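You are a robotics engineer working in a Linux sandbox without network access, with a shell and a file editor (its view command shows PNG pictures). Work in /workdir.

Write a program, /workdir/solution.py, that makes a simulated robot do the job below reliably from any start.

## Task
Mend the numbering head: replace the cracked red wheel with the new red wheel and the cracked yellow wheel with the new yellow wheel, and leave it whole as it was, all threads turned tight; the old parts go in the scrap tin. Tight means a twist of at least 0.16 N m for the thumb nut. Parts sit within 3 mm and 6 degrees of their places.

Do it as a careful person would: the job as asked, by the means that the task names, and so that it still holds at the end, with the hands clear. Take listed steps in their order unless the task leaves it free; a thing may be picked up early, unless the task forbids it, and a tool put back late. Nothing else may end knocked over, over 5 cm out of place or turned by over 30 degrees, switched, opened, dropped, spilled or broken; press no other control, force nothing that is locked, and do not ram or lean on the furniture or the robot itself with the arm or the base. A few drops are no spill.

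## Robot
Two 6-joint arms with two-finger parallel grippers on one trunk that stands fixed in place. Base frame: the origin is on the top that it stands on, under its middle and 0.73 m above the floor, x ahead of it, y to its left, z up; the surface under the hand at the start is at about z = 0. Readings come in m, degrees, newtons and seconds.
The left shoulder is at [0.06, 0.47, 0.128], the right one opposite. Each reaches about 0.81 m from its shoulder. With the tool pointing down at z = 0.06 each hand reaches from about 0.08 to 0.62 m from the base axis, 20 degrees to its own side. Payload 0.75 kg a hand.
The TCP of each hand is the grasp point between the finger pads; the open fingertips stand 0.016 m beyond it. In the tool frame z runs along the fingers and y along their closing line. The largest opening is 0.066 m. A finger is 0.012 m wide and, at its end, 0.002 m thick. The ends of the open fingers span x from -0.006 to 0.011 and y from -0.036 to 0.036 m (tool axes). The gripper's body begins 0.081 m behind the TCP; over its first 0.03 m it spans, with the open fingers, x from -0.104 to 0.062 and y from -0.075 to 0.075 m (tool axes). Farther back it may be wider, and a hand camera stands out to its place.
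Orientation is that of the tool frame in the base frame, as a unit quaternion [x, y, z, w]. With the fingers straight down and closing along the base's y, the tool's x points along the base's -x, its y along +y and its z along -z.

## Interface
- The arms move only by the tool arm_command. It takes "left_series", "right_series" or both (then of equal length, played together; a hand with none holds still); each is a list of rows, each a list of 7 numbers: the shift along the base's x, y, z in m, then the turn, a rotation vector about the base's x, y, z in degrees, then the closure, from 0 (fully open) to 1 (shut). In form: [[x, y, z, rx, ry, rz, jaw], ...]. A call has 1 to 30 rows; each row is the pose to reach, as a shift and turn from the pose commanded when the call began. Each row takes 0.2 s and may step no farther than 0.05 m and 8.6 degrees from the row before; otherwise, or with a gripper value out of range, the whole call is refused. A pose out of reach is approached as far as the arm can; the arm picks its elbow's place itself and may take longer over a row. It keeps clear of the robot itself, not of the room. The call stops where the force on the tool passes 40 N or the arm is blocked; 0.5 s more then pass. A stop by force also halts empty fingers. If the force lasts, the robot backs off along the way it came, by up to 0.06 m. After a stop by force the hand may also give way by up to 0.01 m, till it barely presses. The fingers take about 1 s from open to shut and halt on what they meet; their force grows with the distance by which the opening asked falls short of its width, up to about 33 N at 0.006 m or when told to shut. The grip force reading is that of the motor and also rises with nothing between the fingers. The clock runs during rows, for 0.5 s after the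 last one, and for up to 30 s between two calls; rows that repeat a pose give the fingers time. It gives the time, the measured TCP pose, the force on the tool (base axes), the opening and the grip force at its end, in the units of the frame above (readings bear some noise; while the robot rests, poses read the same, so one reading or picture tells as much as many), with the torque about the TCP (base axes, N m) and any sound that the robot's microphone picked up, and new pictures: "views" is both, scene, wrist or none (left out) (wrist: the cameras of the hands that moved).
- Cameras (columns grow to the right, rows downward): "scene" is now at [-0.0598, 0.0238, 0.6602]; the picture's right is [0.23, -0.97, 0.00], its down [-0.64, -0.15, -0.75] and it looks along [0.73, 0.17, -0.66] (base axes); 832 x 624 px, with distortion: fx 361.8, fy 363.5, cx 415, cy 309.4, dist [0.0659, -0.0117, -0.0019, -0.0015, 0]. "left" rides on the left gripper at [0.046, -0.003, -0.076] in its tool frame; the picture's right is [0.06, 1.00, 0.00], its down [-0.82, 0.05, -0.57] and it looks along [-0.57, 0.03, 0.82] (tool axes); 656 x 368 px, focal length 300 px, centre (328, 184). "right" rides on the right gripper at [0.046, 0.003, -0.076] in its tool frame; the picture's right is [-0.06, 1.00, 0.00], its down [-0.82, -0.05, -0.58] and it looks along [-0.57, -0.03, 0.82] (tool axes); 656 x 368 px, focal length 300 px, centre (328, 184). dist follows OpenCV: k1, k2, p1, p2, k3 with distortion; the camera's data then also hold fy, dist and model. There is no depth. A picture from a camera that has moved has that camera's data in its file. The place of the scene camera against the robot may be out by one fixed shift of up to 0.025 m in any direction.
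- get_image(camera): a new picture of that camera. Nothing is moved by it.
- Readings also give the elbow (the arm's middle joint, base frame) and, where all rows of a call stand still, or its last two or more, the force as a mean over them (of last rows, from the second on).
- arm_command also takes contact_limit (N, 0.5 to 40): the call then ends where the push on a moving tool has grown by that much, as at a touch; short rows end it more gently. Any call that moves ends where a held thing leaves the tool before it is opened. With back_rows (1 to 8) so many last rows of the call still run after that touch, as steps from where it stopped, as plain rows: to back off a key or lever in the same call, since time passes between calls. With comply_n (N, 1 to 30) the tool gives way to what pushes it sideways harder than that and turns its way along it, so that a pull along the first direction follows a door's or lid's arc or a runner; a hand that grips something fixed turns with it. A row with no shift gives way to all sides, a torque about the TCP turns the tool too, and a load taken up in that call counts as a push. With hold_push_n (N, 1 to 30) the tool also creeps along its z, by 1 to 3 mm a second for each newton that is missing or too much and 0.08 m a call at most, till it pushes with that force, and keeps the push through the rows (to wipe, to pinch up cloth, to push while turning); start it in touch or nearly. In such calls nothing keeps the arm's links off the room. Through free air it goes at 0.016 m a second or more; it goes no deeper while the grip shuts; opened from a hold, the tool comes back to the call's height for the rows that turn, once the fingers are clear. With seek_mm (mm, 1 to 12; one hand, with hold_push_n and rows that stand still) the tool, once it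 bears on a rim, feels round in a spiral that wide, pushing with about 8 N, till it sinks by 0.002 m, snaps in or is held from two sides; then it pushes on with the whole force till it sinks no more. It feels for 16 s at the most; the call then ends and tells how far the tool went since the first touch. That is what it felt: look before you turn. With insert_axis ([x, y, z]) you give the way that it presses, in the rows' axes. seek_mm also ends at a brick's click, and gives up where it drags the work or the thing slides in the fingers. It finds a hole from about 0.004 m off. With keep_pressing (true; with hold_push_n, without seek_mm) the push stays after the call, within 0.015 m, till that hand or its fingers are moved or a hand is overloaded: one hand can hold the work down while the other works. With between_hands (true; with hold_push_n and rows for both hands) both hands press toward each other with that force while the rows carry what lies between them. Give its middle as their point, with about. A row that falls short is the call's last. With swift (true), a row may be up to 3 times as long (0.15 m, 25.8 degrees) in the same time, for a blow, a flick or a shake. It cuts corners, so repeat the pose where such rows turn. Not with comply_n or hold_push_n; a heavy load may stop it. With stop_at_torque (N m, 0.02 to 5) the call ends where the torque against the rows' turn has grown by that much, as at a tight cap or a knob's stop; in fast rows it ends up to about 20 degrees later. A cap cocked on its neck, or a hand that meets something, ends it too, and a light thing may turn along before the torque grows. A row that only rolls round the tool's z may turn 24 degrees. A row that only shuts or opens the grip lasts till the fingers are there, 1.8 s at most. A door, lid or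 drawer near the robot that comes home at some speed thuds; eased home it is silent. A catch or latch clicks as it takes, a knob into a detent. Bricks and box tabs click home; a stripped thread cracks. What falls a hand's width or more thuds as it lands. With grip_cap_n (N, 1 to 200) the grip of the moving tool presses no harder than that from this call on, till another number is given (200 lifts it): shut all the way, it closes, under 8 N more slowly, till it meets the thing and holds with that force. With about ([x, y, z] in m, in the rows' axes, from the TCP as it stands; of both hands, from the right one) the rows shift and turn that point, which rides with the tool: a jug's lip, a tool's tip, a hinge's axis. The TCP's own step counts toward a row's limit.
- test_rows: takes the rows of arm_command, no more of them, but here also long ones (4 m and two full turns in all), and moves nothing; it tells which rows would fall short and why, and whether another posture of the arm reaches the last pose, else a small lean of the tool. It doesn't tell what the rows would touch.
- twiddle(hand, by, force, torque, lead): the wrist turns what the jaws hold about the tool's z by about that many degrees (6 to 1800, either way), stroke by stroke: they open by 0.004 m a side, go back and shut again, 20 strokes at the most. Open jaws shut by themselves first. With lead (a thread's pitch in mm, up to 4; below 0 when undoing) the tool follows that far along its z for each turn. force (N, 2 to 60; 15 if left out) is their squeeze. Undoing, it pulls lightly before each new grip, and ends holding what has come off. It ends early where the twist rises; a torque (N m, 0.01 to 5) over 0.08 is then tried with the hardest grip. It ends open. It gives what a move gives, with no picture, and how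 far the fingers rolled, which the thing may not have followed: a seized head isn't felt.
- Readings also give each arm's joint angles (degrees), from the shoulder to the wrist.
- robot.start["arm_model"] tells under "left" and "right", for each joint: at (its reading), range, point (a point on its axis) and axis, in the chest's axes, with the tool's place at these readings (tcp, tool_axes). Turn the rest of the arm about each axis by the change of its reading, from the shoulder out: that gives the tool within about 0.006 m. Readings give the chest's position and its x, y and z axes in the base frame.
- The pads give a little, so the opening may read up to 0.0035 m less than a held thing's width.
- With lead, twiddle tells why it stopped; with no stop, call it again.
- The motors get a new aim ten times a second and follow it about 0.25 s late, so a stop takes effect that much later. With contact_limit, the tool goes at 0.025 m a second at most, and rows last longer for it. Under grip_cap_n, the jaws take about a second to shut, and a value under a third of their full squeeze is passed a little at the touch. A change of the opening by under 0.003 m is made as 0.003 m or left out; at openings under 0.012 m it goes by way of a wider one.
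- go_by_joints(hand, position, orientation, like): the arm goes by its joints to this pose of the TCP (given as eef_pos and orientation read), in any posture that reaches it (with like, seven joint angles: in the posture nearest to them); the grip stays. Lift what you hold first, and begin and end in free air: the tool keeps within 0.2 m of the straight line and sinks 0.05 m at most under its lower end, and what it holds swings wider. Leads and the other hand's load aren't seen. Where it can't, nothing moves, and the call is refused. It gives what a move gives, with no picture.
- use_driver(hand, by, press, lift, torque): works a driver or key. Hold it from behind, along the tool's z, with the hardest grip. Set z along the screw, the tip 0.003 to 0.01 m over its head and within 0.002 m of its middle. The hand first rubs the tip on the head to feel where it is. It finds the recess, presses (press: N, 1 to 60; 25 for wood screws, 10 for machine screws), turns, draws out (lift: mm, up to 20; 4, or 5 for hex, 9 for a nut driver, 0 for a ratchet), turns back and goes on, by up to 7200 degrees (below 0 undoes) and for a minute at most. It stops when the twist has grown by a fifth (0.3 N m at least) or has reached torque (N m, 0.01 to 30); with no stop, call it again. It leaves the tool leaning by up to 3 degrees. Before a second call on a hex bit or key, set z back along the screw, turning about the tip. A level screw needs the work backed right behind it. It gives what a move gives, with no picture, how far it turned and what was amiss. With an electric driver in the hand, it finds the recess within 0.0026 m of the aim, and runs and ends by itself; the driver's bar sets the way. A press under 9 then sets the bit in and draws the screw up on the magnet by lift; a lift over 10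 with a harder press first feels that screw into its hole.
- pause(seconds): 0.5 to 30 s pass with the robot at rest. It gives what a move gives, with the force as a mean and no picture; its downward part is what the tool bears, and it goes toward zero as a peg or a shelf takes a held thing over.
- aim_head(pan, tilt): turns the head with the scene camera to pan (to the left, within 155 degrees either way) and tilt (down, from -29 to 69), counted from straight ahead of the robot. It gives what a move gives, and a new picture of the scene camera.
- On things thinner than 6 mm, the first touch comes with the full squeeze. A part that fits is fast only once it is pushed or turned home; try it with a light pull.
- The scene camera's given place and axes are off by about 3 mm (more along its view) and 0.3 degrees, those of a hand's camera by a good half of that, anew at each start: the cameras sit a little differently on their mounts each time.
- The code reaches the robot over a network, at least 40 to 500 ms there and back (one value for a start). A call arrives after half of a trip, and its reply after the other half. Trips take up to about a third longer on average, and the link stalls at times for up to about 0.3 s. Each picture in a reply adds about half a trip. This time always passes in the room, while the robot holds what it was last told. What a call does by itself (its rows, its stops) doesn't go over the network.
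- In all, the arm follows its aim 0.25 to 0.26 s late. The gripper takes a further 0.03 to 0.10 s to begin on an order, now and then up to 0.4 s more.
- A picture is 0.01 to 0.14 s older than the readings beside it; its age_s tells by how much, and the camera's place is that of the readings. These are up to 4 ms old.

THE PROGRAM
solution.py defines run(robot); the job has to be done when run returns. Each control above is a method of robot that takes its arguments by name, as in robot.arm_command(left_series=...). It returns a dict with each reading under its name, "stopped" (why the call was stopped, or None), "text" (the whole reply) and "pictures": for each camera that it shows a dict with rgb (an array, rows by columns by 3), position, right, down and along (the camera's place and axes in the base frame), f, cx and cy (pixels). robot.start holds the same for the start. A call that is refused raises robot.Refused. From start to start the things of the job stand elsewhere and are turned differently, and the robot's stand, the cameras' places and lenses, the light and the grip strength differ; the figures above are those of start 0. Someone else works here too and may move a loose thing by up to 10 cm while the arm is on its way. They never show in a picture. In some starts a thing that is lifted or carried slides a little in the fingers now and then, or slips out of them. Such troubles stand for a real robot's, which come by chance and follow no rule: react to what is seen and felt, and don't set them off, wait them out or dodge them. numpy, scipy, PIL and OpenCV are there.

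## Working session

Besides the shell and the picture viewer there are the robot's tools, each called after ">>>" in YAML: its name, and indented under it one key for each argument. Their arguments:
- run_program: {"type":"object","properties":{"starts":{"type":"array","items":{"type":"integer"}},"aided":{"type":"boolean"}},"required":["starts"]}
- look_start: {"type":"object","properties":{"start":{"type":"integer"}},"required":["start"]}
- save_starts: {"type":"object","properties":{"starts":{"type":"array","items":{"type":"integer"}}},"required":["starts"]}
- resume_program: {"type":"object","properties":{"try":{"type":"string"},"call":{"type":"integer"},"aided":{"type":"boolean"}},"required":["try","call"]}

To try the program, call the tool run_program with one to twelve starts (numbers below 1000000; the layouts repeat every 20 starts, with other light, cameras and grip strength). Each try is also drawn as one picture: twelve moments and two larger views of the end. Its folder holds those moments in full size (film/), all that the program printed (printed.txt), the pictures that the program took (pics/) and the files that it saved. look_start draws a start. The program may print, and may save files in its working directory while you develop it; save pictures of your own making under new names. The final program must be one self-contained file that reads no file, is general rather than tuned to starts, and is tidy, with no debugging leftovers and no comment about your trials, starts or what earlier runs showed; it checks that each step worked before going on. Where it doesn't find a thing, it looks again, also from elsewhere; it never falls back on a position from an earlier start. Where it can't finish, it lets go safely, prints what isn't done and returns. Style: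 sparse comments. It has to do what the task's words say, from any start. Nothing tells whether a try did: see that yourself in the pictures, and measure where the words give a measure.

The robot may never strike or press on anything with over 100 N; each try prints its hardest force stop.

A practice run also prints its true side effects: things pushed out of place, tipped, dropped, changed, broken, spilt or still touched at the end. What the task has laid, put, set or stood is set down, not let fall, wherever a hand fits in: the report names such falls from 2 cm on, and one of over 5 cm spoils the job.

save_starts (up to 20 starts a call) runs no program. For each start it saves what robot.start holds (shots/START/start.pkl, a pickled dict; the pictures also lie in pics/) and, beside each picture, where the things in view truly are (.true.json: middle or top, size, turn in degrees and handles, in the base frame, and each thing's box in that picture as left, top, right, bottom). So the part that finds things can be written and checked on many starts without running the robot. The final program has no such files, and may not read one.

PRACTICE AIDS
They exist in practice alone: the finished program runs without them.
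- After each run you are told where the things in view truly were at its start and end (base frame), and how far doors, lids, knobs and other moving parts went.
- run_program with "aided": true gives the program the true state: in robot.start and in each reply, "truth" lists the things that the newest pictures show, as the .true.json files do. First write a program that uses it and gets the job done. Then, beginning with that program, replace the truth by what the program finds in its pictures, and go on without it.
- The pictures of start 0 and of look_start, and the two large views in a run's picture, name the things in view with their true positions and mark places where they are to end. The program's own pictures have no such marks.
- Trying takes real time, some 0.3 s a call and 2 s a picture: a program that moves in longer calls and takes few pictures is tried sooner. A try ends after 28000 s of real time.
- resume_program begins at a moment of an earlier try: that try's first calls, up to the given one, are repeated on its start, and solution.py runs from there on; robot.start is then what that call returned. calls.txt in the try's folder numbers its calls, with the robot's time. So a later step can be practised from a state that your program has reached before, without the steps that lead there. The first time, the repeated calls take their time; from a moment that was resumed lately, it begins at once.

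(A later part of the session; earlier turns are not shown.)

```bash
cd /workdir; cat > dev/v1.py <<'EOF'
import math
import cv2
import numpy as np
from scipy.spatial import ConvexHull
from scipy.spatial.transform import Rotation

MM = 0.001

def rot(v):
    return Rotation.from_rotvec(v, degrees=True).as_matrix()
def rotvec(R):
    return Rotation.from_matrix(R[:3, :3]).as_rotvec(degrees=True)
def pose(p=(0, 0, 0), R=None):
    T = np.eye(4)
    T[:3, 3] = p
    if R is not None:
        T[:3, :3] = R[:3, :3]
    return T
def inv(T):
    return pose(-T[:3, :3].T @ T[:3, 3], T[:3, :3].T)
def apply(T, X):
    return np.asarray(X, float) @ T[:3, :3].T + T[:3, 3]

class Solid:
    def __init__(self, points, crease=50, traced=True):
        self.points = P = np.asarray(points, float) * MM
        hull = ConvexHull(P)
        self.planes = np.unique(hull.equations.round(9), axis=0)
        rows = []
        for i, tri in enumerate(hull.simplices):
            for k, j in enumerate(hull.neighbors[i]):
                n1, n2 = hull.equations[i, :3], hull.equations[j, :3]
                if j > i and n1 @ n2 < 0.9999:
                    a, b = np.delete(tri, k)
                    rows.append([P[a], P[b], n1, n2])
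        self.a, self.b, self.n1, self.n2 = np.array(rows).transpose(1, 0, 2)
        self.sharp = (self.n1 * self.n2).sum(1) < math.cos(math.radians(crease))
        self.traced = traced
    def edges(self, eye):
        f1 = (self.n1 * (eye - self.a)).sum(1) > 0
        f2 = (self.n2 * (eye - self.a)).sum(1) > 0
        seen = (f1 != f2) | (f1 & self.sharp)
        return self.a[seen], self.b[seen]
    def hides(self, X, eye):
        n, d = self.planes[:, :3], self.planes[:, 3] + 0.05 * MM
        u, v = X @ n.T + d, (eye - X) @ n.T
        t = -u / np.where(np.abs(v) < 1e-12, 1e-12, v)
        return np.where(v < 0, t, 0).max(1).clip(0) < np.where(v >= 0, t, 1).min(1)

def ring(r, z, n=24, x=0.0, phase=0.0):
    a = np.radians(phase + np.arange(n) * 360 / n)
    return np.c_[x + r * np.cos(a), r * np.sin(a), np.full(n, z)]
def lathe(profile, n=24, x=0.0, phase=0.0, **kw):
    return Solid(np.vstack([ring(r, z, n, x, phase) for r, z in profile]), **kw)
def box(x0, x1, y, z0, z1, r=0.0):
    P = []
    for sx, cx in ((-1, x0 + r), (1, x1 - r)):
        for sy in (-1, 1):
            for sz, cz in ((-1, z0 + r), (1, z1 - r)):
                for d in ((1, 0, 0), (0, 1, 0), (0, 0, 1), (.71, .71, 0), (.71, 0, .71), (0, .71, .71)):
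                    P.append([cx + sx * r * d[0], sy * (y - r + r * d[1]), cz + sz * r * d[2]])
    return Solid(np.unique(P, axis=0))

class View:
    def __init__(self, pic):
        self.rgb = pic['rgb']
        R = np.c_[pic['right'], pic['down'], pic['along']]
        self.read = pose(pic['position'], Rotation.from_matrix(R).as_matrix())
        self.f, self.c = pic['f'], np.array([pic['cx'], pic['cy']])
        r, g, b = cv2.split(np.log(cv2.GaussianBlur(self.rgb.astype(np.float32), (0, 0), 0.7) + 20))
        self.tone = cv2.merge([(r + g + b) / 3, 1.5 * (r - g), (r + g) / 2 - b])
        self.free = np.ones(self.rgb.shape[:2], np.uint8)
    def project(self, Xc):
        return self.f * Xc[..., :2] / np.maximum(Xc[..., 2:], 1e-3) + self.c
    def is_free(self, uv):
        h, w = self.free.shape
        u, v = np.round(uv).astype(int).T
        ok = (u > 2) & (u < w - 3) & (v > 2) & (v < h - 3)
        return ok & (self.free[v.clip(0, h - 1), u.clip(0, w - 1)] > 0)

def sample(img, uv):
    uv = uv.astype(np.float32)
    flat = uv.reshape(uv.shape[0], -1, 2)
    out = cv2.remap(img, flat[..., 0], flat[..., 1], cv2.INTER_LINEAR, borderMode=cv2.BORDER_REPLICATE)
    return out.reshape(uv.shape[:-1] + img.shape[2:])

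def outline(view, solids, T, s, gap=3.0, ids=False):
    eye = inv(T)[:3, 3] / s
    X, D, I = [], [], []
    for k, solid in enumerate(solids):
        if solid.traced:
            a, b = solid.edges(eye)
            n = np.linalg.norm(view.project(apply(T, a * s)) - view.project(apply(T, b * s)), axis=1)
            n = np.round(n / gap + 0.3).astype(int).clip(0, 200)
            e = np.repeat(np.arange(len(n)), n)
            t = (np.arange(len(e)) - np.repeat(np.cumsum(n) - n, n) + 0.5) / n[e]
            X.append(a[e] + t[:, None] * (b - a)[e]); D.append((b - a)[e]); I.append(np.full(len(e), k))
    X, D, I = np.vstack(X), np.vstack(D), np.concatenate(I)
    keep = np.ones(len(X), bool)
    for solid in solids:
        keep &= ~solid.hides(X, eye)
    uv = view.project(apply(T, X * s))
    keep &= view.is_free(uv)
    t = view.project(apply(T, X * s + 1e-3 * D)) - uv
    t /= np.linalg.norm(t, axis=1, keepdims=True) + 1e-12
    out = X[keep] * s, uv[keep], np.c_[-t[keep, 1], t[keep, 0]]
    return out + (I[keep],) if ids else out

def edge_peaks(view, uv, n, reach):
    d = np.arange(-reach - 1, reach + 1.1, 0.5)
    t = np.c_[n[:, 1], -n[:, 0]]
    grid = uv[:, None, None] + d[None, :, None, None] * n[:, None, None] + np.array([-1.5, 0, 1.5])[None, None, :, None] * t[:, None, None]
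    p = sample(view.tone, grid).mean(2)
    g = np.linalg.norm(p[:, 2:] - p[:, :-2], axis=2)
    lo, mid, hi = g[:, :-2], g[:, 1:-1], g[:, 2:]
    peak = (mid >= lo) & (mid > hi)
    at = d[2:-2] + 0.25 * (lo - hi) / np.minimum(lo - 2 * mid + hi, -1e-6) * peak
    return at, peak * mid ** 2 / (mid ** 2 + 0.05 ** 2)

def fit(view, solids, T0, s, start=None, sd=(0.01, 3.0), reaches=(10, 5, 3), pivot=(0,0,0)):
    T = (T0 if start is None else start).copy()
    prior = np.diag(1 / np.r_[np.broadcast_to(sd[0], 3), np.radians(np.broadcast_to(sd[1], 3))] ** 2)
    for reach in reaches:
        X, uv, n = outline(view, solids, T, s)
        if len(X) < 20:
            return T, 0.0
        at, strength = edge_peaks(view, uv, n, reach)
        for sigma in np.geomspace(reach / 2, max(reach / 5, 0.7), 6):
            Xc = apply(T, X)
            off = at - ((view.project(Xc) - uv) * n).sum(1)[:, None]
            w = strength * np.exp(-0.5 * (off / sigma) ** 2)
            w /= w.sum(1, keepdims=True) + 0.15
            g = np.c_[n, -(n * Xc[:, :2]).sum(1) / Xc[:, 2]] * (view.f / Xc[:, 2:]) @ T[:3, :3]
            J = np.c_[g, np.cross(X, g)]
            D = inv(T0) @ T
            k = 0.15 / sigma ** 2
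            H = k * (J.T * w.sum(1)) @ J + prior
            step = np.linalg.solve(H, k * J.T @ (w * off).sum(1) - prior @ np.r_[D[:3, 3], np.radians(rotvec(D))])
            T = T @ pose(step[:3], rot(np.degrees(step[3:])))
    return T, float(w.sum(1).mean())

def slide(view, solids, T, s, reach):
    X, uv, n = outline(view, solids, T, s, gap=4)
    gx, gy = (cv2.Sobel(view.tone, cv2.CV_32F, *o) / 8 for o in ((1, 0), (0, 1)))
    score = np.zeros((2 * reach + 1,) * 2, np.float32)
    bins = np.round(np.arctan2(n[:, 1], n[:, 0]) * 8 / np.pi).astype(int) % 8
    for b in np.unique(bins):
        c, sn = math.cos(b * np.pi / 8), math.sin(b * np.pi / 8)
        g = (((gx * c + gy * sn) ** 2).sum(2) - 2*((gy * c - gx * sn) ** 2).sum(2)).clip(0)
        g = np.pad(cv2.GaussianBlur(g / (g + 0.05 ** 2) * view.free, (0, 0), 1.5), reach)
        for u, v in np.round(uv[bins == b]).astype(int):
            score += g[v:v + 2 * reach + 1, u:u + 2 * reach + 1]
    v, u = np.unravel_index(score.argmax(), score.shape)
    c = uv.mean(0) - view.c
    a, b = np.r_[c, view.f], np.r_[c + [u - reach, v - reach], view.f]
    w = np.cross(a, b) / np.linalg.norm(a) / np.linalg.norm(b)
    return pose(R=rot(np.degrees(w))) @ T, score.max()/len(X)
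EOF
cat > dev/dbg.py <<'EOF'
import json, cv2, numpy as np
from PIL import Image
def loadpic(path):
    d=json.load(open(path.replace('.png','.json'))); d['rgb']=np.array(Image.open(path).convert('RGB')); return d
def overlay(view, uvs, box=None, sc=2, cols=[(0,255,0),(0,255,255),(255,0,255),(255,255,0)], text=None):
    im=view.rgb.copy()
    im[view.free==0]=im[view.free==0]//2+np.array([0,0,60],np.uint8)
    im=cv2.resize(im,None,fx=sc,fy=sc,interpolation=cv2.INTER_CUBIC)
    for k,uv in enumerate(uvs):
        for u,v in uv:
            x,y=int(round((u+.5)*sc-.5)),int(round((v+.5)*sc-.5))
            if 0<=x<im.shape[1]-1 and 0<=y<im.shape[0]-1: im[y:y+2,x:x+2]=cols[k%len(cols)]
    if box: im=im[box[1]*sc:box[3]*sc,box[0]*sc:box[2]*sc].copy()
    if text: cv2.putText(im,text,(4,14),0,0.45,(255,255,255),1)
    return im
def sheet(ims,cols,path):
    h=max(i.shape[0] for i in ims); w=max(i.shape[1] for i in ims)
    W=np.zeros((h*((len(ims)+cols-1)//cols),w*cols,3),np.uint8)
    for i,im in enumerate(ims): W[(i//cols)*h:(i//cols)*h+im.shape[0],(i%cols)*w:(i%cols)*w+im.shape[1]]=im
    Image.fromarray(W).save(path)
EOF
cat > /tmp/t1.py <<'EOF'
import sys; sys.path.insert(0,'/workdir/dev')
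from v1 import *; from dbg import *
np.set_printoptions(precision=2,suppress=True,linewidth=200)
head=[box(-60,60,43,0,20,2),box(-24,40,23,20,30),lathe([(22,30),(22,85.7)],10,phase=18),lathe([(3,30),(3,97),(1.5,100)],12,x=30),
      box(-24,40,23,85.7,95.7),lathe([(8,96),(8,100)]),lathe([(14,100),(14,110.7),(13,111.7)])]
W=pose([0.35,0.026,0.011],rot([0,0,-95]))
ims=[]
for n in ['009','010','011','012','015','016']:
    v=View(loadpic(f'/workdir/runs/002_start0/pics/{n}_left.png'))
    cv2.fillPoly(v.free,[np.array([[0,128],[226,100],[234,136],[130,368],[0,368]]),np.array([[656,155],[432,113],[422,147],[510,368],[656,368]])],0)
    T0=inv(v.read)@W
    T1,sc=slide(v,head,T0,0.958,45)
    T,q=fit(v,head,T0,0.958,start=T1,sd=(0.02,6))
    E=W@inv(T)@inv(v.read)
    tcp=apply(v.read,[0,0,0])
    print(n,sc,q,'rot err',rotvec(E),'cam err',(apply(E,tcp)-tcp)*1000)
    ims.append(overlay(v,[outline(v,head,T,0.958)[1],outline(v,head,T0,0.958,8)[1]],(190,0,460,368)))
sheet(ims,3,'/tmp/a.png')
EOF
time python3 /tmp/t1.py
```

```text
009 0.5491458 0.7885946381862332 rot err [ 0.91  0.58 -1.41] cam err [3.84 5.15 0.56]
010 0.48595652 0.7710666012872343 rot err [ 1.08  1.18 -1.35] cam err [5.46 3.75 0.13]
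011 0.4888414 0.7381339425579093 rot err [ 1.04  0.75 -1.43] cam err [4.48 4.16 0.52]
012 0.38776094 0.6763903140500198 rot err [1.36 0.13 0.69] cam err [ 5.44  0.11 -0.45]
015 0.5396748 0.7761706040996036 rot err [ 0.68  0.84 -1.35] cam err [3.64 1.72 0.09]
016 0.52232385 0.761142331831626 rot err [ 0.7   0.79 -1.38] cam err [3.27 1.52 0.03]
real	0m2.676s
user	0m2.555s
sys	0m0.192s
```

View /tmp/a.png

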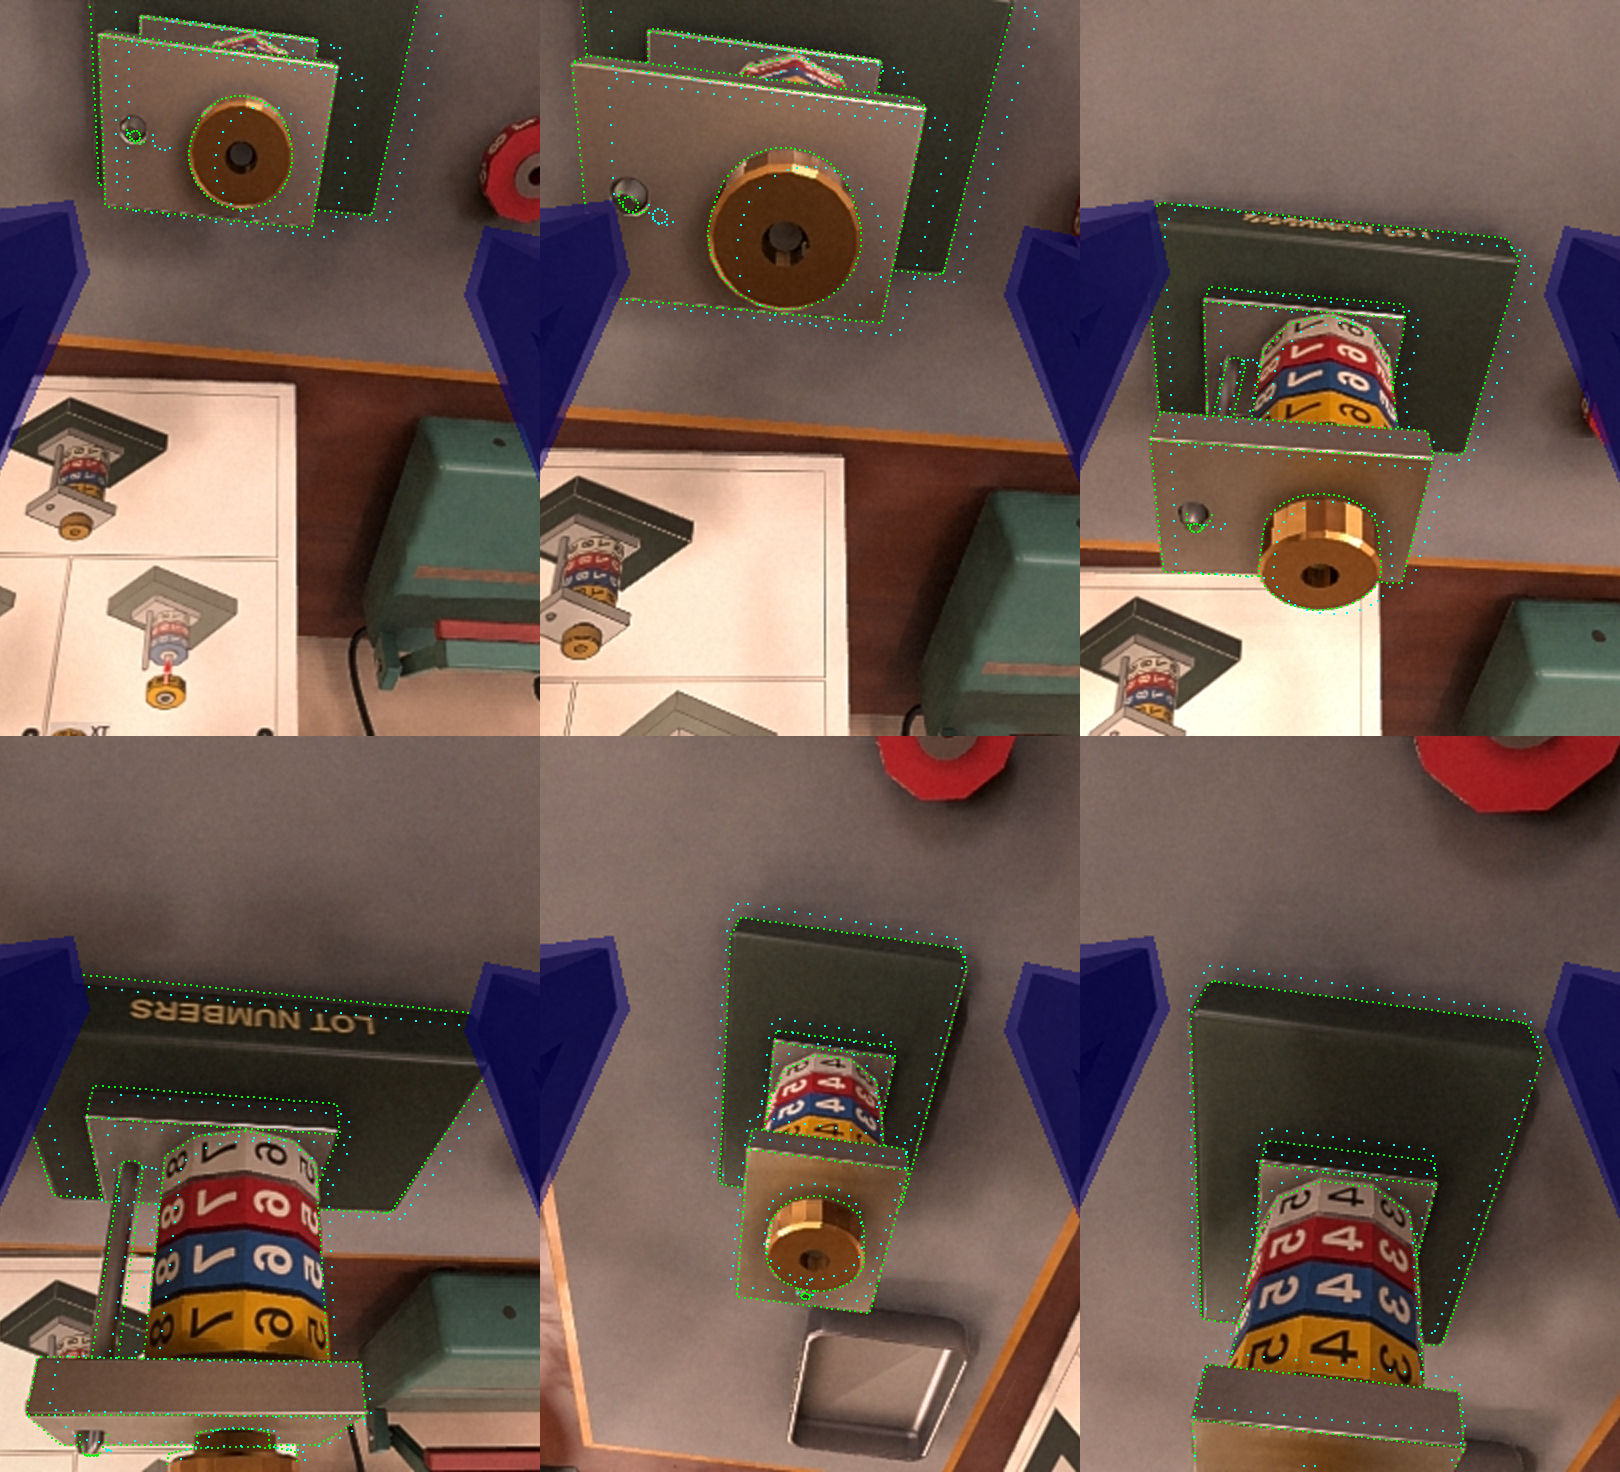

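```bash
cd /workdir; cat > dev/a1.py <<'EOF'

JOINTS = [0, 1, 3, 4, 5, 6]
DOWN = np.diag([-1.0, 1.0, -1.0])

def yawed(a):
    return rot([0, 0, a])

class Chain:
    def __init__(self, model, chest):
        self.at = np.array(model['at'])[JOINTS]
        self.range = np.array(model['range'])[JOINTS]
        self.points = apply(chest, np.array(model['point'])[JOINTS])
        axes = np.array(model['axis'])[JOINTS] @ chest[:3, :3].T
        self.axes = axes / np.linalg.norm(axes, axis=1, keepdims=True)
        self.home = chest @ pose(model['tcp'], Rotation.from_matrix(np.array(model['tool_axes']).T).as_matrix())
    def forward(self, q):
        T, axes, points = np.eye(4), [], []
        for a, p, R in zip(self.axes, self.points, rot(self.axes * (q - self.at)[:, None])):
            axes.append(T[:3, :3] @ a); points.append(apply(T, p))
            T = T @ pose(p - R @ p, R)
        T = T @ self.home
        return T, np.vstack([np.radians(np.cross(axes, T[:3, 3] - points)).T, np.transpose(axes)])
    def solve(self, goal, q):
        for _ in range(40):
            T, J = self.forward(q)
            e = np.r_[goal[:3, 3] - T[:3, 3], rotvec(goal[:3, :3] @ T[:3, :3].T)]
            step = np.linalg.solve(J, e)
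            q = q + step / max(1, np.abs(step).max() / 15)
            if np.abs(step).max() < 1e-3:
                return q
        return None

class Arm:
    def __init__(self, robot, side):
        self.robot, self.side = robot, side
        start = robot.start
        chest = pose(start['chest position'], np.array(start['chest axes']).T)
        self.chain = Chain(start['arm_model'][side], chest)
        self.note(start)
        self.aim = self.read.copy()
        self.jaw = 0.0
        self.band = np.array([0.3, 0.7, 0.5, 0.05, 0.05, 0.3])
        self.sag = np.zeros(6)
        self.lean = np.zeros(6)
    def note(self, reply):
        self.reply = reply
        get = lambda k: reply[self.side + '_' + k]
        self.read = pose(get('eef_pos'), Rotation.from_quat(get('orientation')).as_matrix())
        q = np.array(get('joint angles'))[JOINTS]
        self.q = self.chain.solve(self.read, q)
        self.width = get('gripper_width')
        self.force = np.array(get('contact_force'))
    def send(self, aims, jaw=None, **opts):
        self.jaw = self.jaw if jaw is None else jaw
        for i in range(0, len(aims), 30):
            rows = [[*(T[:3, 3] - self.aim[:3, 3]).tolist(), *rotvec(T[:3, :3] @ self.aim[:3, :3].T).tolist(), self.jaw] for T in aims[i:i + 30]]
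            self.note(self.robot.arm_command(**{self.side + '_series': rows}, **opts))
            self.aim = aims[i:i + 30][-1]
    def glide(self, goal, step=0.03, learn=True, rest=0, **opts):
        d = goal[:3, 3] - self.read[:3, 3]
        w = rotvec(goal[:3, :3] @ self.read[:3, :3].T)
        n = math.ceil(max(np.linalg.norm(d) / step, np.linalg.norm(w) / 6, 1e-6))
        q0 = q = self.q
        aims = []
        for k in range(1, n + 1):
            nxt = self.chain.solve(pose(self.read[:3, 3] + d * k / n, rot(w * k / n) @ self.read[:3, :3]), q)
            self.lean = np.where(np.abs(nxt - q) > 0.03, np.sign(nxt - q), self.lean)
            if k == 1:
                aims.append(self.chain.forward(q + self.sag + self.lean * self.band)[0])
            q = nxt
            aims.append(self.chain.forward(q + self.sag + self.lean * self.band)[0])
        self.send(aims + aims[-1:] * rest, **opts)
        if learn:
            moved = (self.q - q0) * self.lean > 0.04
            self.sag = np.where(moved, self.sag + q - self.q, self.sag + (q - self.q) * ((q - self.q) * self.lean > 0))
    def off(self, goal):
        return np.r_[(self.read[:3, 3] - goal[:3, 3]) / MM, rotvec(self.read[:3, :3] @ goal[:3, :3].T)]
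    def look(self):
        r = self.robot.get_image(camera=self.side)
        return r
EOF
cat dev/v1.py dev/a1.py > solution.py; cat >> solution.py <<'EOF'
import pickle
np.set_printoptions(precision=2,suppress=True,linewidth=200)
def truth(rep,name):
    for t in rep['truth']:
        if t['name']==name and 'centre' in t: return t
def run(robot):
    L=Arm(robot,'left')
    c=np.array(truth(robot.start,'thumb nut')['centre'])+[0,0,0.04]
    G=pose(c,DOWN)
    L.glide(pose(c+[0,0.05,0.04],DOWN)); L.glide(G); L.glide(G)
    q=L.q.copy(); res=[]
    for sg in [1,-1,1,-1,1]:
        qc=q+sg*np.array([2,-2,-2,2,2,2]); A=L.chain.forward(qc)[0]
        L.send([L.chain.forward(q)[0],A,A]); print(sg,qc-L.q); res.append(qc-L.q)
    L.band=np.abs(res[-1]-res[-2])/2; L.sag=(res[-1]+res[-2])/2; L.lean=np.sign(res[-1]-res[-2])
    print('band',L.band,'sag',L.sag)
    rng=np.random.default_rng(0)
    for i in range(9):
        sc=[0.002,0.006,0.015][i%3]
        G=pose(c+rng.normal(size=3)*sc*[1,1,0.5],rot(rng.normal(size=3)*sc*100)@DOWN)
        out=[]
        for k in range(4):
            L.glide(G); out.append(str(L.off(G)[:3]))
        print(' '.join(out),L.off(G)[3:],L.sag)
    if robot.start['left_eef_pos'][0]>0.335: return
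    L.glide(pose([0.3,0.25,0.06],DOWN))
    for j in [0,0.2,0.4,0.6,0.8,1.0]:
        L.send([L.aim]*6,jaw=j,views='wrist'); print(j,L.width,L.reply['left_gripper_force'])
    r=L.look(); print(r.keys())
EOF
```

```text
(no output)
```

>>> run_program:
  starts: [0,1]
  aided: true

```text
start 0: the program ran to its end; ended at 65 s after 52 calls; force stops 0; side effects: none; picture: runs/005_start0/film.png
truly, at the start (base frame, m): white wheel middle [0.35, 0.026, 0.047], turned -95.0 degrees; red wheel middle [0.379, 0.148, 0.018], turned -86.0 degrees; blue wheel middle [0.35, 0.026, 0.073], turned -95.0 degrees; yellow wheel middle [0.493, 0.319, 0.018], turned 40.0 degrees; end plate middle [0.35, 0.019, 0.098], turned -95.0 degrees; thumb nut middle [0.35, 0.026, 0.111], turned -95.0 degrees; cracked red wheel middle [0.35, 0.026, 0.06], turned -95.0 degrees; cracked yellow wheel middle [0.35, 0.026, 0.086], turned -95.0 degrees; scrap tin top [0.386, -0.185, 0.015], turned -95.0 degrees; scrap tin middle [0.386, -0.185, 0.022], turned -95.0 degrees; service block middle [0.35, 0.026, 0.063], turned -95.0 degrees; grey baize board middle [0.35, 0.026, 0.005], turned -95.0 degrees; leaflet middle [0.594, -0.156, 0.131], turned -91.0 degrees; sleeve heat sealer bar middle [0.628, 0.228, 0.096], turned to -0.0 degrees (shut 0.0, open 24.0); sleeve heat sealer middle [0.617, 0.229, 0.038], turned -95.0 degrees; library seal press lever middle [0.339, 0.484, 0.132], turned to -0.0 degrees (shut 0.0, open 26.0)
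truly, at the end (base frame, m): white wheel middle [0.35, 0.026, 0.047], turned -95.0 degrees; red wheel middle [0.379, 0.148, 0.018], turned -86.0 degrees; blue wheel middle [0.35, 0.026, 0.073], turned -95.0 degrees; yellow wheel middle [0.493, 0.319, 0.018], turned 40.0 degrees; end plate middle [0.35, 0.019, 0.098], turned -95.0 degrees; thumb nut middle [0.35, 0.026, 0.111], turned -95.0 degrees; cracked red wheel middle [0.35, 0.026, 0.06], turned -95.0 degrees; cracked yellow wheel middle [0.35, 0.026, 0.086], turned -95.0 degrees; scrap tin top [0.386, -0.185, 0.015], turned -95.0 degrees; scrap tin middle [0.386, -0.185, 0.022], turned -95.0 degrees; service block middle [0.35, 0.026, 0.063], turned -95.0 degrees; library seal press seal die middle [0.366, 0.482, 0.058], slid to -0.0 (shut 0.0, open 0.016); grey baize board middle [0.35, 0.026, 0.005], turned -95.0 degrees; library seal press lever middle [0.339, 0.484, 0.132], turned to -0.0 degrees (shut 0.0, open 26.0); library seal press middle [0.366, 0.482, 0.05], turned -95.0 degrees; leaflet middle [0.594, -0.156, 0.131], turned -91.0 degrees
truly, parts that move: sleeve heat sealer bar turns from 0 (shut) to 24 (open) degrees: -0 at the start, -0 to -0 on the way, -0 at the end; library seal press lever turns from 0 (shut) to 26 (open) degrees: -0 at the start, -0 to -0 on the way, -0 at the end; postage printer print key slides from 0 (shut) to 3 (open) mm: -0 at the start, -0 to -0 on the way, -0 at the end; library seal press seal die slides from 0 (shut) to 16 (open) mm: -0 at the start, -0 to -0 on the way, -0 at the end
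1 [ 0.09 -0.58 -1.71  0.26  0.72  0.14]
-1 [-0.19  1.39 -1.96  0.09  1.37 -0.51]
1 [ 0.08 -0.25 -2.86  0.06  1.41  0.25]
-1 [-0.04  1.84 -2.51 -0.04  1.66 -0.25]
1 [-0.02 -0.08 -2.65  0.26  1.16  0.04]
band [0.01 0.96 0.07 0.15 0.25 0.15] sag [-0.03  0.88 -2.58  0.11  1.41 -0.11]
[-0.45  1.36 -3.84] [ 2.25 -0.84  3.76] [ 1.95 -2.74  3.86] [ 0.75 -0.04  2.36] [-0.14 -0.01  0.39] [ 0.29  0.27 -0.33  0.    0.62  0.03]
[-6.12 -3.28 -2.69] [ 0.88  1.72 -1.69] [ 0.78 -0.48  0.21] [-0.32  2.92 -2.89] [0.64 0.15 0.21] [-0.18  0.17 -1.49  0.23  0.73 -0.21]
[ 2.18 -1.42  5.34] [ 1.38  0.68 -2.86] [-1.22  3.48 -1.16] [-0.02 -1.62 -4.16] [-0.04  0.59 -0.1 ] [ 0.24 -0.12 -1.55 -0.1   0.83 -0.3 ]
[-3.72 -0.69 -1.87] [-2.52 -2.09  1.23] [ 2.28 -2.59  7.03] [ 1.08  2.01 -1.97] [0.41 0.13 0.05] [-0.33  0.11 -1.12  0.18  0.85  0.12]
[-1.42 -1.46 -4.27] [0.88 0.14 3.93] [-0.72  1.24 -0.97] [ 2.18 -0.26 -3.57] [ 0.21 -0.18  0.21] [-0.23 -0.47 -1.02  0.08  0.95 -0.18]
[0.84 3.24 8.59] [ 2.74 -0.66 -4.51] [-0.86  3.04 -2.81] [-0.36 -1.76  2.49] [-0.35 -0.09 -0.07] [ 0.22 -0.08 -0.99  0.05  0.42  0.23]
[-5.09  0.36 -3.88] [ 0.21 -2.24 -0.68] [ 2.31 -2.34  7.52] [-1.89  0.86 -2.48] [ 0.39  0.71 -0.07] [-0.32 -0.05 -0.96 -0.18  0.54  0.1 ]
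[ 0.12  2.31 -5.09] [-0.58  0.01  3.61] [ 2.82 -2.29  1.31] [-1.38  2.61 -3.29] [ 1.1   0.74 -0.04] [-0.18 -0.26 -1.28  0.1   0.35 -0.07]
[ 1.98 -2.53  8.02] [ 0.28  0.67 -2.98] [0.68 0.67 1.12] [ 0.08  0.57 -1.98] [ 0.09  0.24 -0.07] [ 0.06 -0.23 -0.56  0.05  0.37 -0.03]
0 0.066 0.0
0.2 0.0529 0.1
0.4 0.04 0.1
0.6 0.026 0.1
0.8 0.0131 0.0
1.0 0.0 25.5
dict_keys(['stopped', 'text', 'taken', 'truth', 'pictures'])

start 1: the program ran to its end; ended at 51 s after 44 calls; force stops 0; side effects: none; picture: runs/005_start1/film.png
truly, at the start (base frame, m): white wheel middle [0.341, 0.149, 0.042], turned -87.0 degrees; red wheel middle [0.378, 0.26, 0.013], turned -123.0 degrees; blue wheel middle [0.341, 0.149, 0.069], turned -87.0 degrees; yellow wheel middle [0.333, 0.478, 0.013], turned 148.0 degrees; end plate middle [0.342, 0.141, 0.094], turned -87.0 degrees; thumb nut middle [0.341, 0.149, 0.107], turned -87.0 degrees; cracked red wheel middle [0.341, 0.149, 0.055], turned -87.0 degrees; cracked yellow wheel middle [0.341, 0.149, 0.082], turned -87.0 degrees; scrap tin top [0.401, -0.05, 0.01], turned -87.0 degrees; scrap tin middle [0.401, -0.05, 0.018], turned -87.0 degrees; library seal press lever middle [0.27, 0.601, 0.128], turned to -0.0 degrees (shut 0.0, open 26.0); service block middle [0.341, 0.149, 0.058], turned -87.0 degrees; grey baize board middle [0.341, 0.149, 0.001], turned -87.0 degrees; sleeve heat sealer bar middle [0.59, 0.386, 0.091], turned to -0.0 degrees (shut 0.0, open 24.0); library seal press seal die middle [0.297, 0.603, 0.054], slid to -0.0 (shut 0.0, open 0.016); sleeve heat sealer middle [0.58, 0.385, 0.033], turned -87.0 degrees
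truly, at the end (base frame, m): white wheel middle [0.341, 0.149, 0.042], turned -87.0 degrees; red wheel middle [0.378, 0.26, 0.013], turned -123.0 degrees; blue wheel middle [0.341, 0.149, 0.069], turned -87.0 degrees; yellow wheel middle [0.333, 0.478, 0.013], turned 148.0 degrees; end plate middle [0.342, 0.141, 0.094], turned -87.0 degrees; thumb nut middle [0.341, 0.149, 0.107], turned -87.0 degrees; cracked red wheel middle [0.341, 0.149, 0.055], turned -87.0 degrees; cracked yellow wheel middle [0.341, 0.149, 0.082], turned -87.0 degrees; scrap tin top [0.401, -0.05, 0.01], turned -87.0 degrees; service block middle [0.341, 0.149, 0.058], turned -87.0 degrees; grey baize board middle [0.341, 0.149, 0.001], turned -87.0 degrees; scrap tin middle [0.401, -0.05, 0.018], turned -87.0 degrees; leaflet middle [0.6, 0.001, 0.134], turned -90.0 degrees; sleeve heat sealer bar middle [0.59, 0.386, 0.091], turned to -0.0 degrees (shut 0.0, open 24.0); sleeve heat sealer middle [0.58, 0.385, 0.033], turned -87.0 degrees; sleeve heat sealer plug middle [0.739, 0.292, 0.125], turned -87.0 degrees
truly, parts that move: library seal press lever turns from 0 (shut) to 26 (open) degrees: -0 at the start, -0 to -0 on the way, -0 at the end; sleeve heat sealer bar turns from 0 (shut) to 24 (open) degrees: -0 at the start, -0 to -0 on the way, -0 at the end; library seal press seal die slides from 0 (shut) to 16 (open) mm: -0 at the start, -0 to -0 on the way, -0 at the end
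1 [-0.23 -1.22 -0.64  0.96  0.04 -0.06]
-1 [-0.44  0.28 -0.32  0.52  0.4  -0.86]
1 [-0.27 -1.01 -0.94  0.65  0.33 -0.15]
-1 [-0.6   0.38 -0.05  0.52  0.2  -0.66]
1 [-0.42 -1.42 -0.45  1.03 -0.03 -0.37]
band [0.09 0.9  0.2  0.26 0.11 0.14] sag [-0.51 -0.52 -0.25  0.78  0.08 -0.52]
[-0.05  1.36  0.56] [-1.75 -0.14 -2.44] [ 0.85  1.16 -1.54] [ 1.95 -1.04  6.46] [-0.94 -0.92 -0.07] [-0.25  0.08 -0.54  0.7   0.42 -0.41]
[-0.42 -2.38 -3.29] [0.48 0.62 3.41] [-0.32 -0.58 -2.49] [-0.12  0.72  2.41] [-0.39 -0.2  -0.14] [-0.46 -0.13 -0.22  0.73  0.27 -0.4 ]
[1.78 1.68 2.74] [ 0.68  2.08 -4.86] [-1.52  1.08  0.64] [-0.22 -0.62 -3.86] [ 0.3  -0.1   0.02] [-0.03 -0.43 -0.86  0.76  0.3  -0.51]
[-1.72 -0.79  0.43] [-1.92 -2.49 -0.27] [ 2.18 -0.39  6.03] [-0.12  0.91 -3.97] [0.41 0.36 0.27] [-0.4  -0.34 -0.56  0.68  0.24 -0.58]
[-0.42 -0.16 -1.87] [1.68 0.44 5.93] [-0.02 -0.26 -5.37] [0.08 2.44 3.33] [ 0.21 -0.3   0.21] [-0.14 -0.21 -0.35  0.89 -0.26 -0.41]
[ 1.94 -2.36  1.09] [ 0.24  0.64 -0.51] [-1.76 -0.66  1.59] [-0.96  1.94 -4.81] [ 0.9   0.49 -0.19] [-0.14 -0.49 -0.47  0.69 -0.12 -0.54]
[-2.89 -2.34 -2.78] [0.91 1.56 5.22] [-0.89  0.56 -5.48] [1.91 0.06 5.32] [-0.3  -0.55  0.04] [-0.38 -0.05 -0.68  0.95  0.08 -0.4 ]
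[-1.28 -0.19 -3.49] [ 0.72 -0.49  3.21] [ 2.22 -0.79 -1.79] [-0.78  0.21  4.01] [-0.61 -0.08  0.43] [-0.16  0.17 -0.62  0.41  0.48 -0.42]
[-2.02 -1.03 -1.08] [-0.42 -1.03  1.02] [ 1.28  1.37 -3.98] [-0.82  1.27  1.22] [-0.02  0.23 -0.07] [-0.29 -0.15 -0.7   0.43  0.03 -0.29]
```

```bash
cd /workdir; cat dev/v1.py dev/a1.py > solution.py; cat >> solution.py <<'EOF'
import pickle
np.set_printoptions(precision=2,suppress=True,linewidth=200)
def run(robot):
    L=Arm(robot,'left')
    G=pose([0.34,0.14,0.15],DOWN)
    L.glide(G,learn=False)
    q=L.chain.solve(L.aim,L.q); log=[]
    def to(qc,rest,tag):
        L.send([L.chain.forward(qc)[0]]*(1+rest))
        r=L.reply
        log.append((tag,qc.copy(),L.q.copy(),np.array(r['left_joint angles'])[JOINTS],L.read.copy(),L.force.copy(),r['t']))
    for j in [0,1,2,4]:
        for d in list(np.arange(0,2.01,0.125))+list(np.arange(1.875,-1.51,-0.125))+list(np.arange(-1.375,0.01,0.125)):
            qc=q.copy(); qc[j]+=d; to(qc,2,j)
    for j in [0,1,2]:
        for d in [3,0,-3,0]:
            qc=q.copy(); qc[j]+=d
            for k in range(3): to(qc,0,10+j)
    pickle.dump(log,open('out.pkl','wb'))
EOF
cat > dev/plot.py <<'EOF'
import numpy as np, cv2
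from PIL import Image
def plot(series,w=700,h=260,title=''):
    im=np.full((h,w,3),255,np.uint8)
    lo=min(np.min(s) for s in series); hi=max(np.max(s) for s in series)+1e-9
    cols=[(0,0,0),(220,0,0),(0,150,0),(0,0,255),(200,0,200),(0,170,170),(200,150,0)]
    for t in np.linspace(lo,hi,5):
        y=int(h-10-(t-lo)/(hi-lo)*(h-30)); cv2.line(im,(0,y),(w,y),(225,225,225)); cv2.putText(im,'%.2f'%t,(0,y),0,0.35,(0,0,0))
    for k,s in enumerate(series):
        P=np.c_[35+np.arange(len(s))*(w-45)/max(1,len(s)-1),h-10-(np.array(s)-lo)/(hi-lo)*(h-30)].astype(np.int32)
        cv2.polylines(im,[P],False,cols[k%7],1,cv2.LINE_AA)
        for p in P: cv2.circle(im,tuple(int(x) for x in p),2,cols[k%7],-1)
    cv2.putText(im,title,(60,12),0,0.45,(0,0,0)); return im
EOF
```

```text
(no output)
```

>>> run_program:
  starts: [1]

```text
start 1: the program ran to its end; ended at 330 s after 265 calls; force stops 0; side effects: none; picture: runs/006_start1/film.png
truly, at the start (base frame, m): white wheel middle [0.341, 0.149, 0.042], turned -87.0 degrees; red wheel middle [0.378, 0.26, 0.013], turned -123.0 degrees; blue wheel middle [0.341, 0.149, 0.069], turned -87.0 degrees; yellow wheel middle [0.333, 0.478, 0.013], turned 148.0 degrees; end plate middle [0.342, 0.141, 0.094], turned -87.0 degrees; thumb nut middle [0.341, 0.149, 0.107], turned -87.0 degrees; cracked red wheel middle [0.341, 0.149, 0.055], turned -87.0 degrees; cracked yellow wheel middle [0.341, 0.149, 0.082], turned -87.0 degrees; scrap tin top [0.401, -0.05, 0.01], turned -87.0 degrees; scrap tin middle [0.401, -0.05, 0.018], turned -87.0 degrees; library seal press lever middle [0.27, 0.601, 0.128], turned to -0.0 degrees (shut 0.0, open 26.0); service block middle [0.341, 0.149, 0.058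], turned -87.0 degrees; grey baize board middle [0.341, 0.149, 0.001], turned -87.0 degrees; sleeve heat sealer bar middle [0.59, 0.386, 0.091], turned to -0.0 degrees (shut 0.0, open 24.0); library seal press seal die middle [0.297, 0.603, 0.054], slid to -0.0 (shut 0.0, open 0.016); sleeve heat sealer middle [0.58, 0.385, 0.033], turned -87.0 degrees
truly, at the end (base frame, m): white wheel middle [0.341, 0.149, 0.042], turned -87.0 degrees; red wheel middle [0.378, 0.26, 0.013], turned -123.0 degrees; blue wheel middle [0.341, 0.149, 0.069], turned -87.0 degrees; yellow wheel middle [0.333, 0.478, 0.013], turned 148.0 degrees; end plate middle [0.342, 0.141, 0.094], turned -87.0 degrees; thumb nut middle [0.341, 0.149, 0.107], turned -87.0 degrees; cracked red wheel middle [0.341, 0.149, 0.055], turned -87.0 degrees; cracked yellow wheel middle [0.341, 0.149, 0.082], turned -87.0 degrees; scrap tin top [0.401, -0.05, 0.01], turned -87.0 degrees; service block middle [0.341, 0.149, 0.058], turned -87.0 degrees; grey baize board middle [0.341, 0.149, 0.001], turned -87.0 degrees; scrap tin middle [0.401, -0.05, 0.018], turned -87.0 degrees; leaflet middle [0.6, 0.001, 0.134], turned -90.0 degrees; sleeve heat sealer bar middle [0.59, 0.386, 0.091], turned to -0.0 degrees (shut 0.0, open 24.0); sleeve heat sealer middle [0.58, 0.385, 0.033], turned -87.0 degrees; sleeve heat sealer plug middle [0.739, 0.292, 0.125], turned -87.0 degrees
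truly, parts that move: library seal press lever turns from 0 (shut) to 26 (open) degrees: -0 at the start, -0 to -0 on the way, -0 at the end; sleeve heat sealer bar turns from 0 (shut) to 24 (open) degrees: -0 at the start, -0 to -0 on the way, -0 at the end; library seal press seal die slides from 0 (shut) to 16 (open) mm: -0 at the start, -0 to -0 on the way, -0 at the end
```

```bash
cd /workdir; python3 - <<'EOF'
import sys; sys.path.insert(0,'dev')
from plot import *; from dbg import *
import pickle
log=pickle.load(open('runs/006_start1/out.pkl','rb'))
ims=[]
q0=log[0][1]
for j in [0,1,2,4]:
    S=[l for l in log if l[0]==j]
    ims.append(plot([[l[1][j]-q0[j] for l in S],[l[2][j]-q0[j] for l in S]],title='joint %d cmd, meas'%j))
    ims.append(plot([[l[2][k]-q0[k] for l in S] for k in range(6) if k!=j],title='others'))
S=[l for l in log if l[0]>=10]
ims.append(plot([[l[2][k]-l[1][k] for l in S] for k in range(3)],title='steps err'))
ims.append(plot([[l[2][k]-l[1][k] for l in S] for k in range(3,6)],title='steps err'))
sheet(ims,2,'/tmp/a.png')
EOF
```

```text
(no output)
```

View /tmp/a.png

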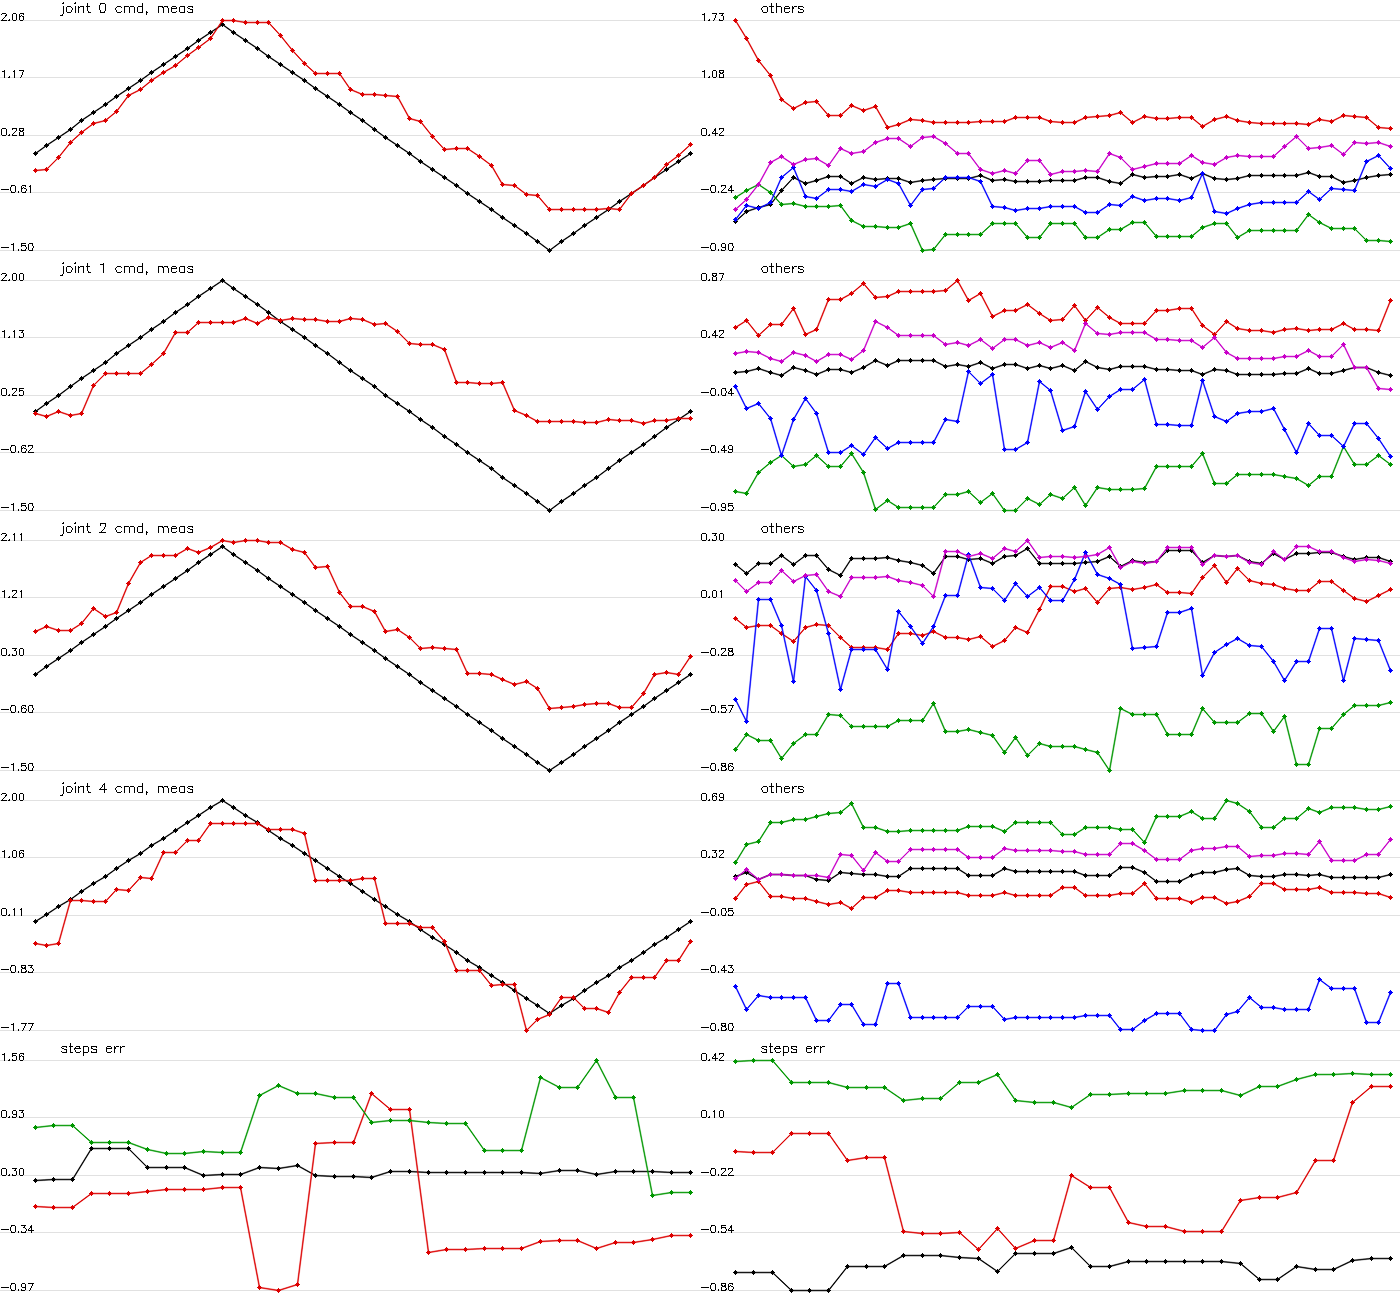

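```bash
cd /workdir; cat dev/v1.py dev/a1.py > solution.py; cat >> solution.py <<'EOF'
import pickle
np.set_printoptions(precision=2,suppress=True,linewidth=200)
def run(robot):
    L=Arm(robot,'left')
    G=pose([0.34,0.14,0.15],DOWN)
    L.glide(G,learn=False); G=L.aim.copy()
    q=L.chain.solve(L.aim,L.q); log=[]
    def to(Ts,tag,show=True):
        L.send(Ts)
        r=L.reply
        if show: print(tag,L.off(G),L.q-q,r.get('left_mean force'))
    S=lambda x,y,z: pose(np.array([x,y,z])*MM)@G
    for i in range(3): to([G]*4,'zero')
    for i in range(8): to([S(0.01*(i+1),0,0)]*4,'tiny')
    for i in range(8): to([S(0.3*(i%2),0,0)]*4,'0.3 ')
    for i in range(6):
        to([S(0,0,20)],'up',False); to([S(0,0,10)]+[G]*4,'down')
    for i in range(6):
        to([S(0,0,20)],'up',False); to([S(0,0,20-2*k) for k in range(11)]+[G]*4,'slow')
    for i in range(6):
        to([S(0,0,20)],'up',False)
        to([S(0,0,0)]+[S(0,0,12*0.8**k*(-1)**k) for k in range(14)]+[G]*4,'dith')
    for i in range(3):
        r=robot.go_by_joints(hand='left',position=list(G[:3,3]+[0,0,0.03*(i%2)]),orientation=list(Rotation.from_matrix(G[:3,:3]).as_quat())); L.note(r); print('gbj',L.off(G),r['t'])
    L.aim=G.copy()
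    to([G]*4,'zero')
    to([S(0,0,0.5*k) for k in range(1,10)]+[S(0,0,5)]*3,'up5')
EOF
```

```text
(no output)
```

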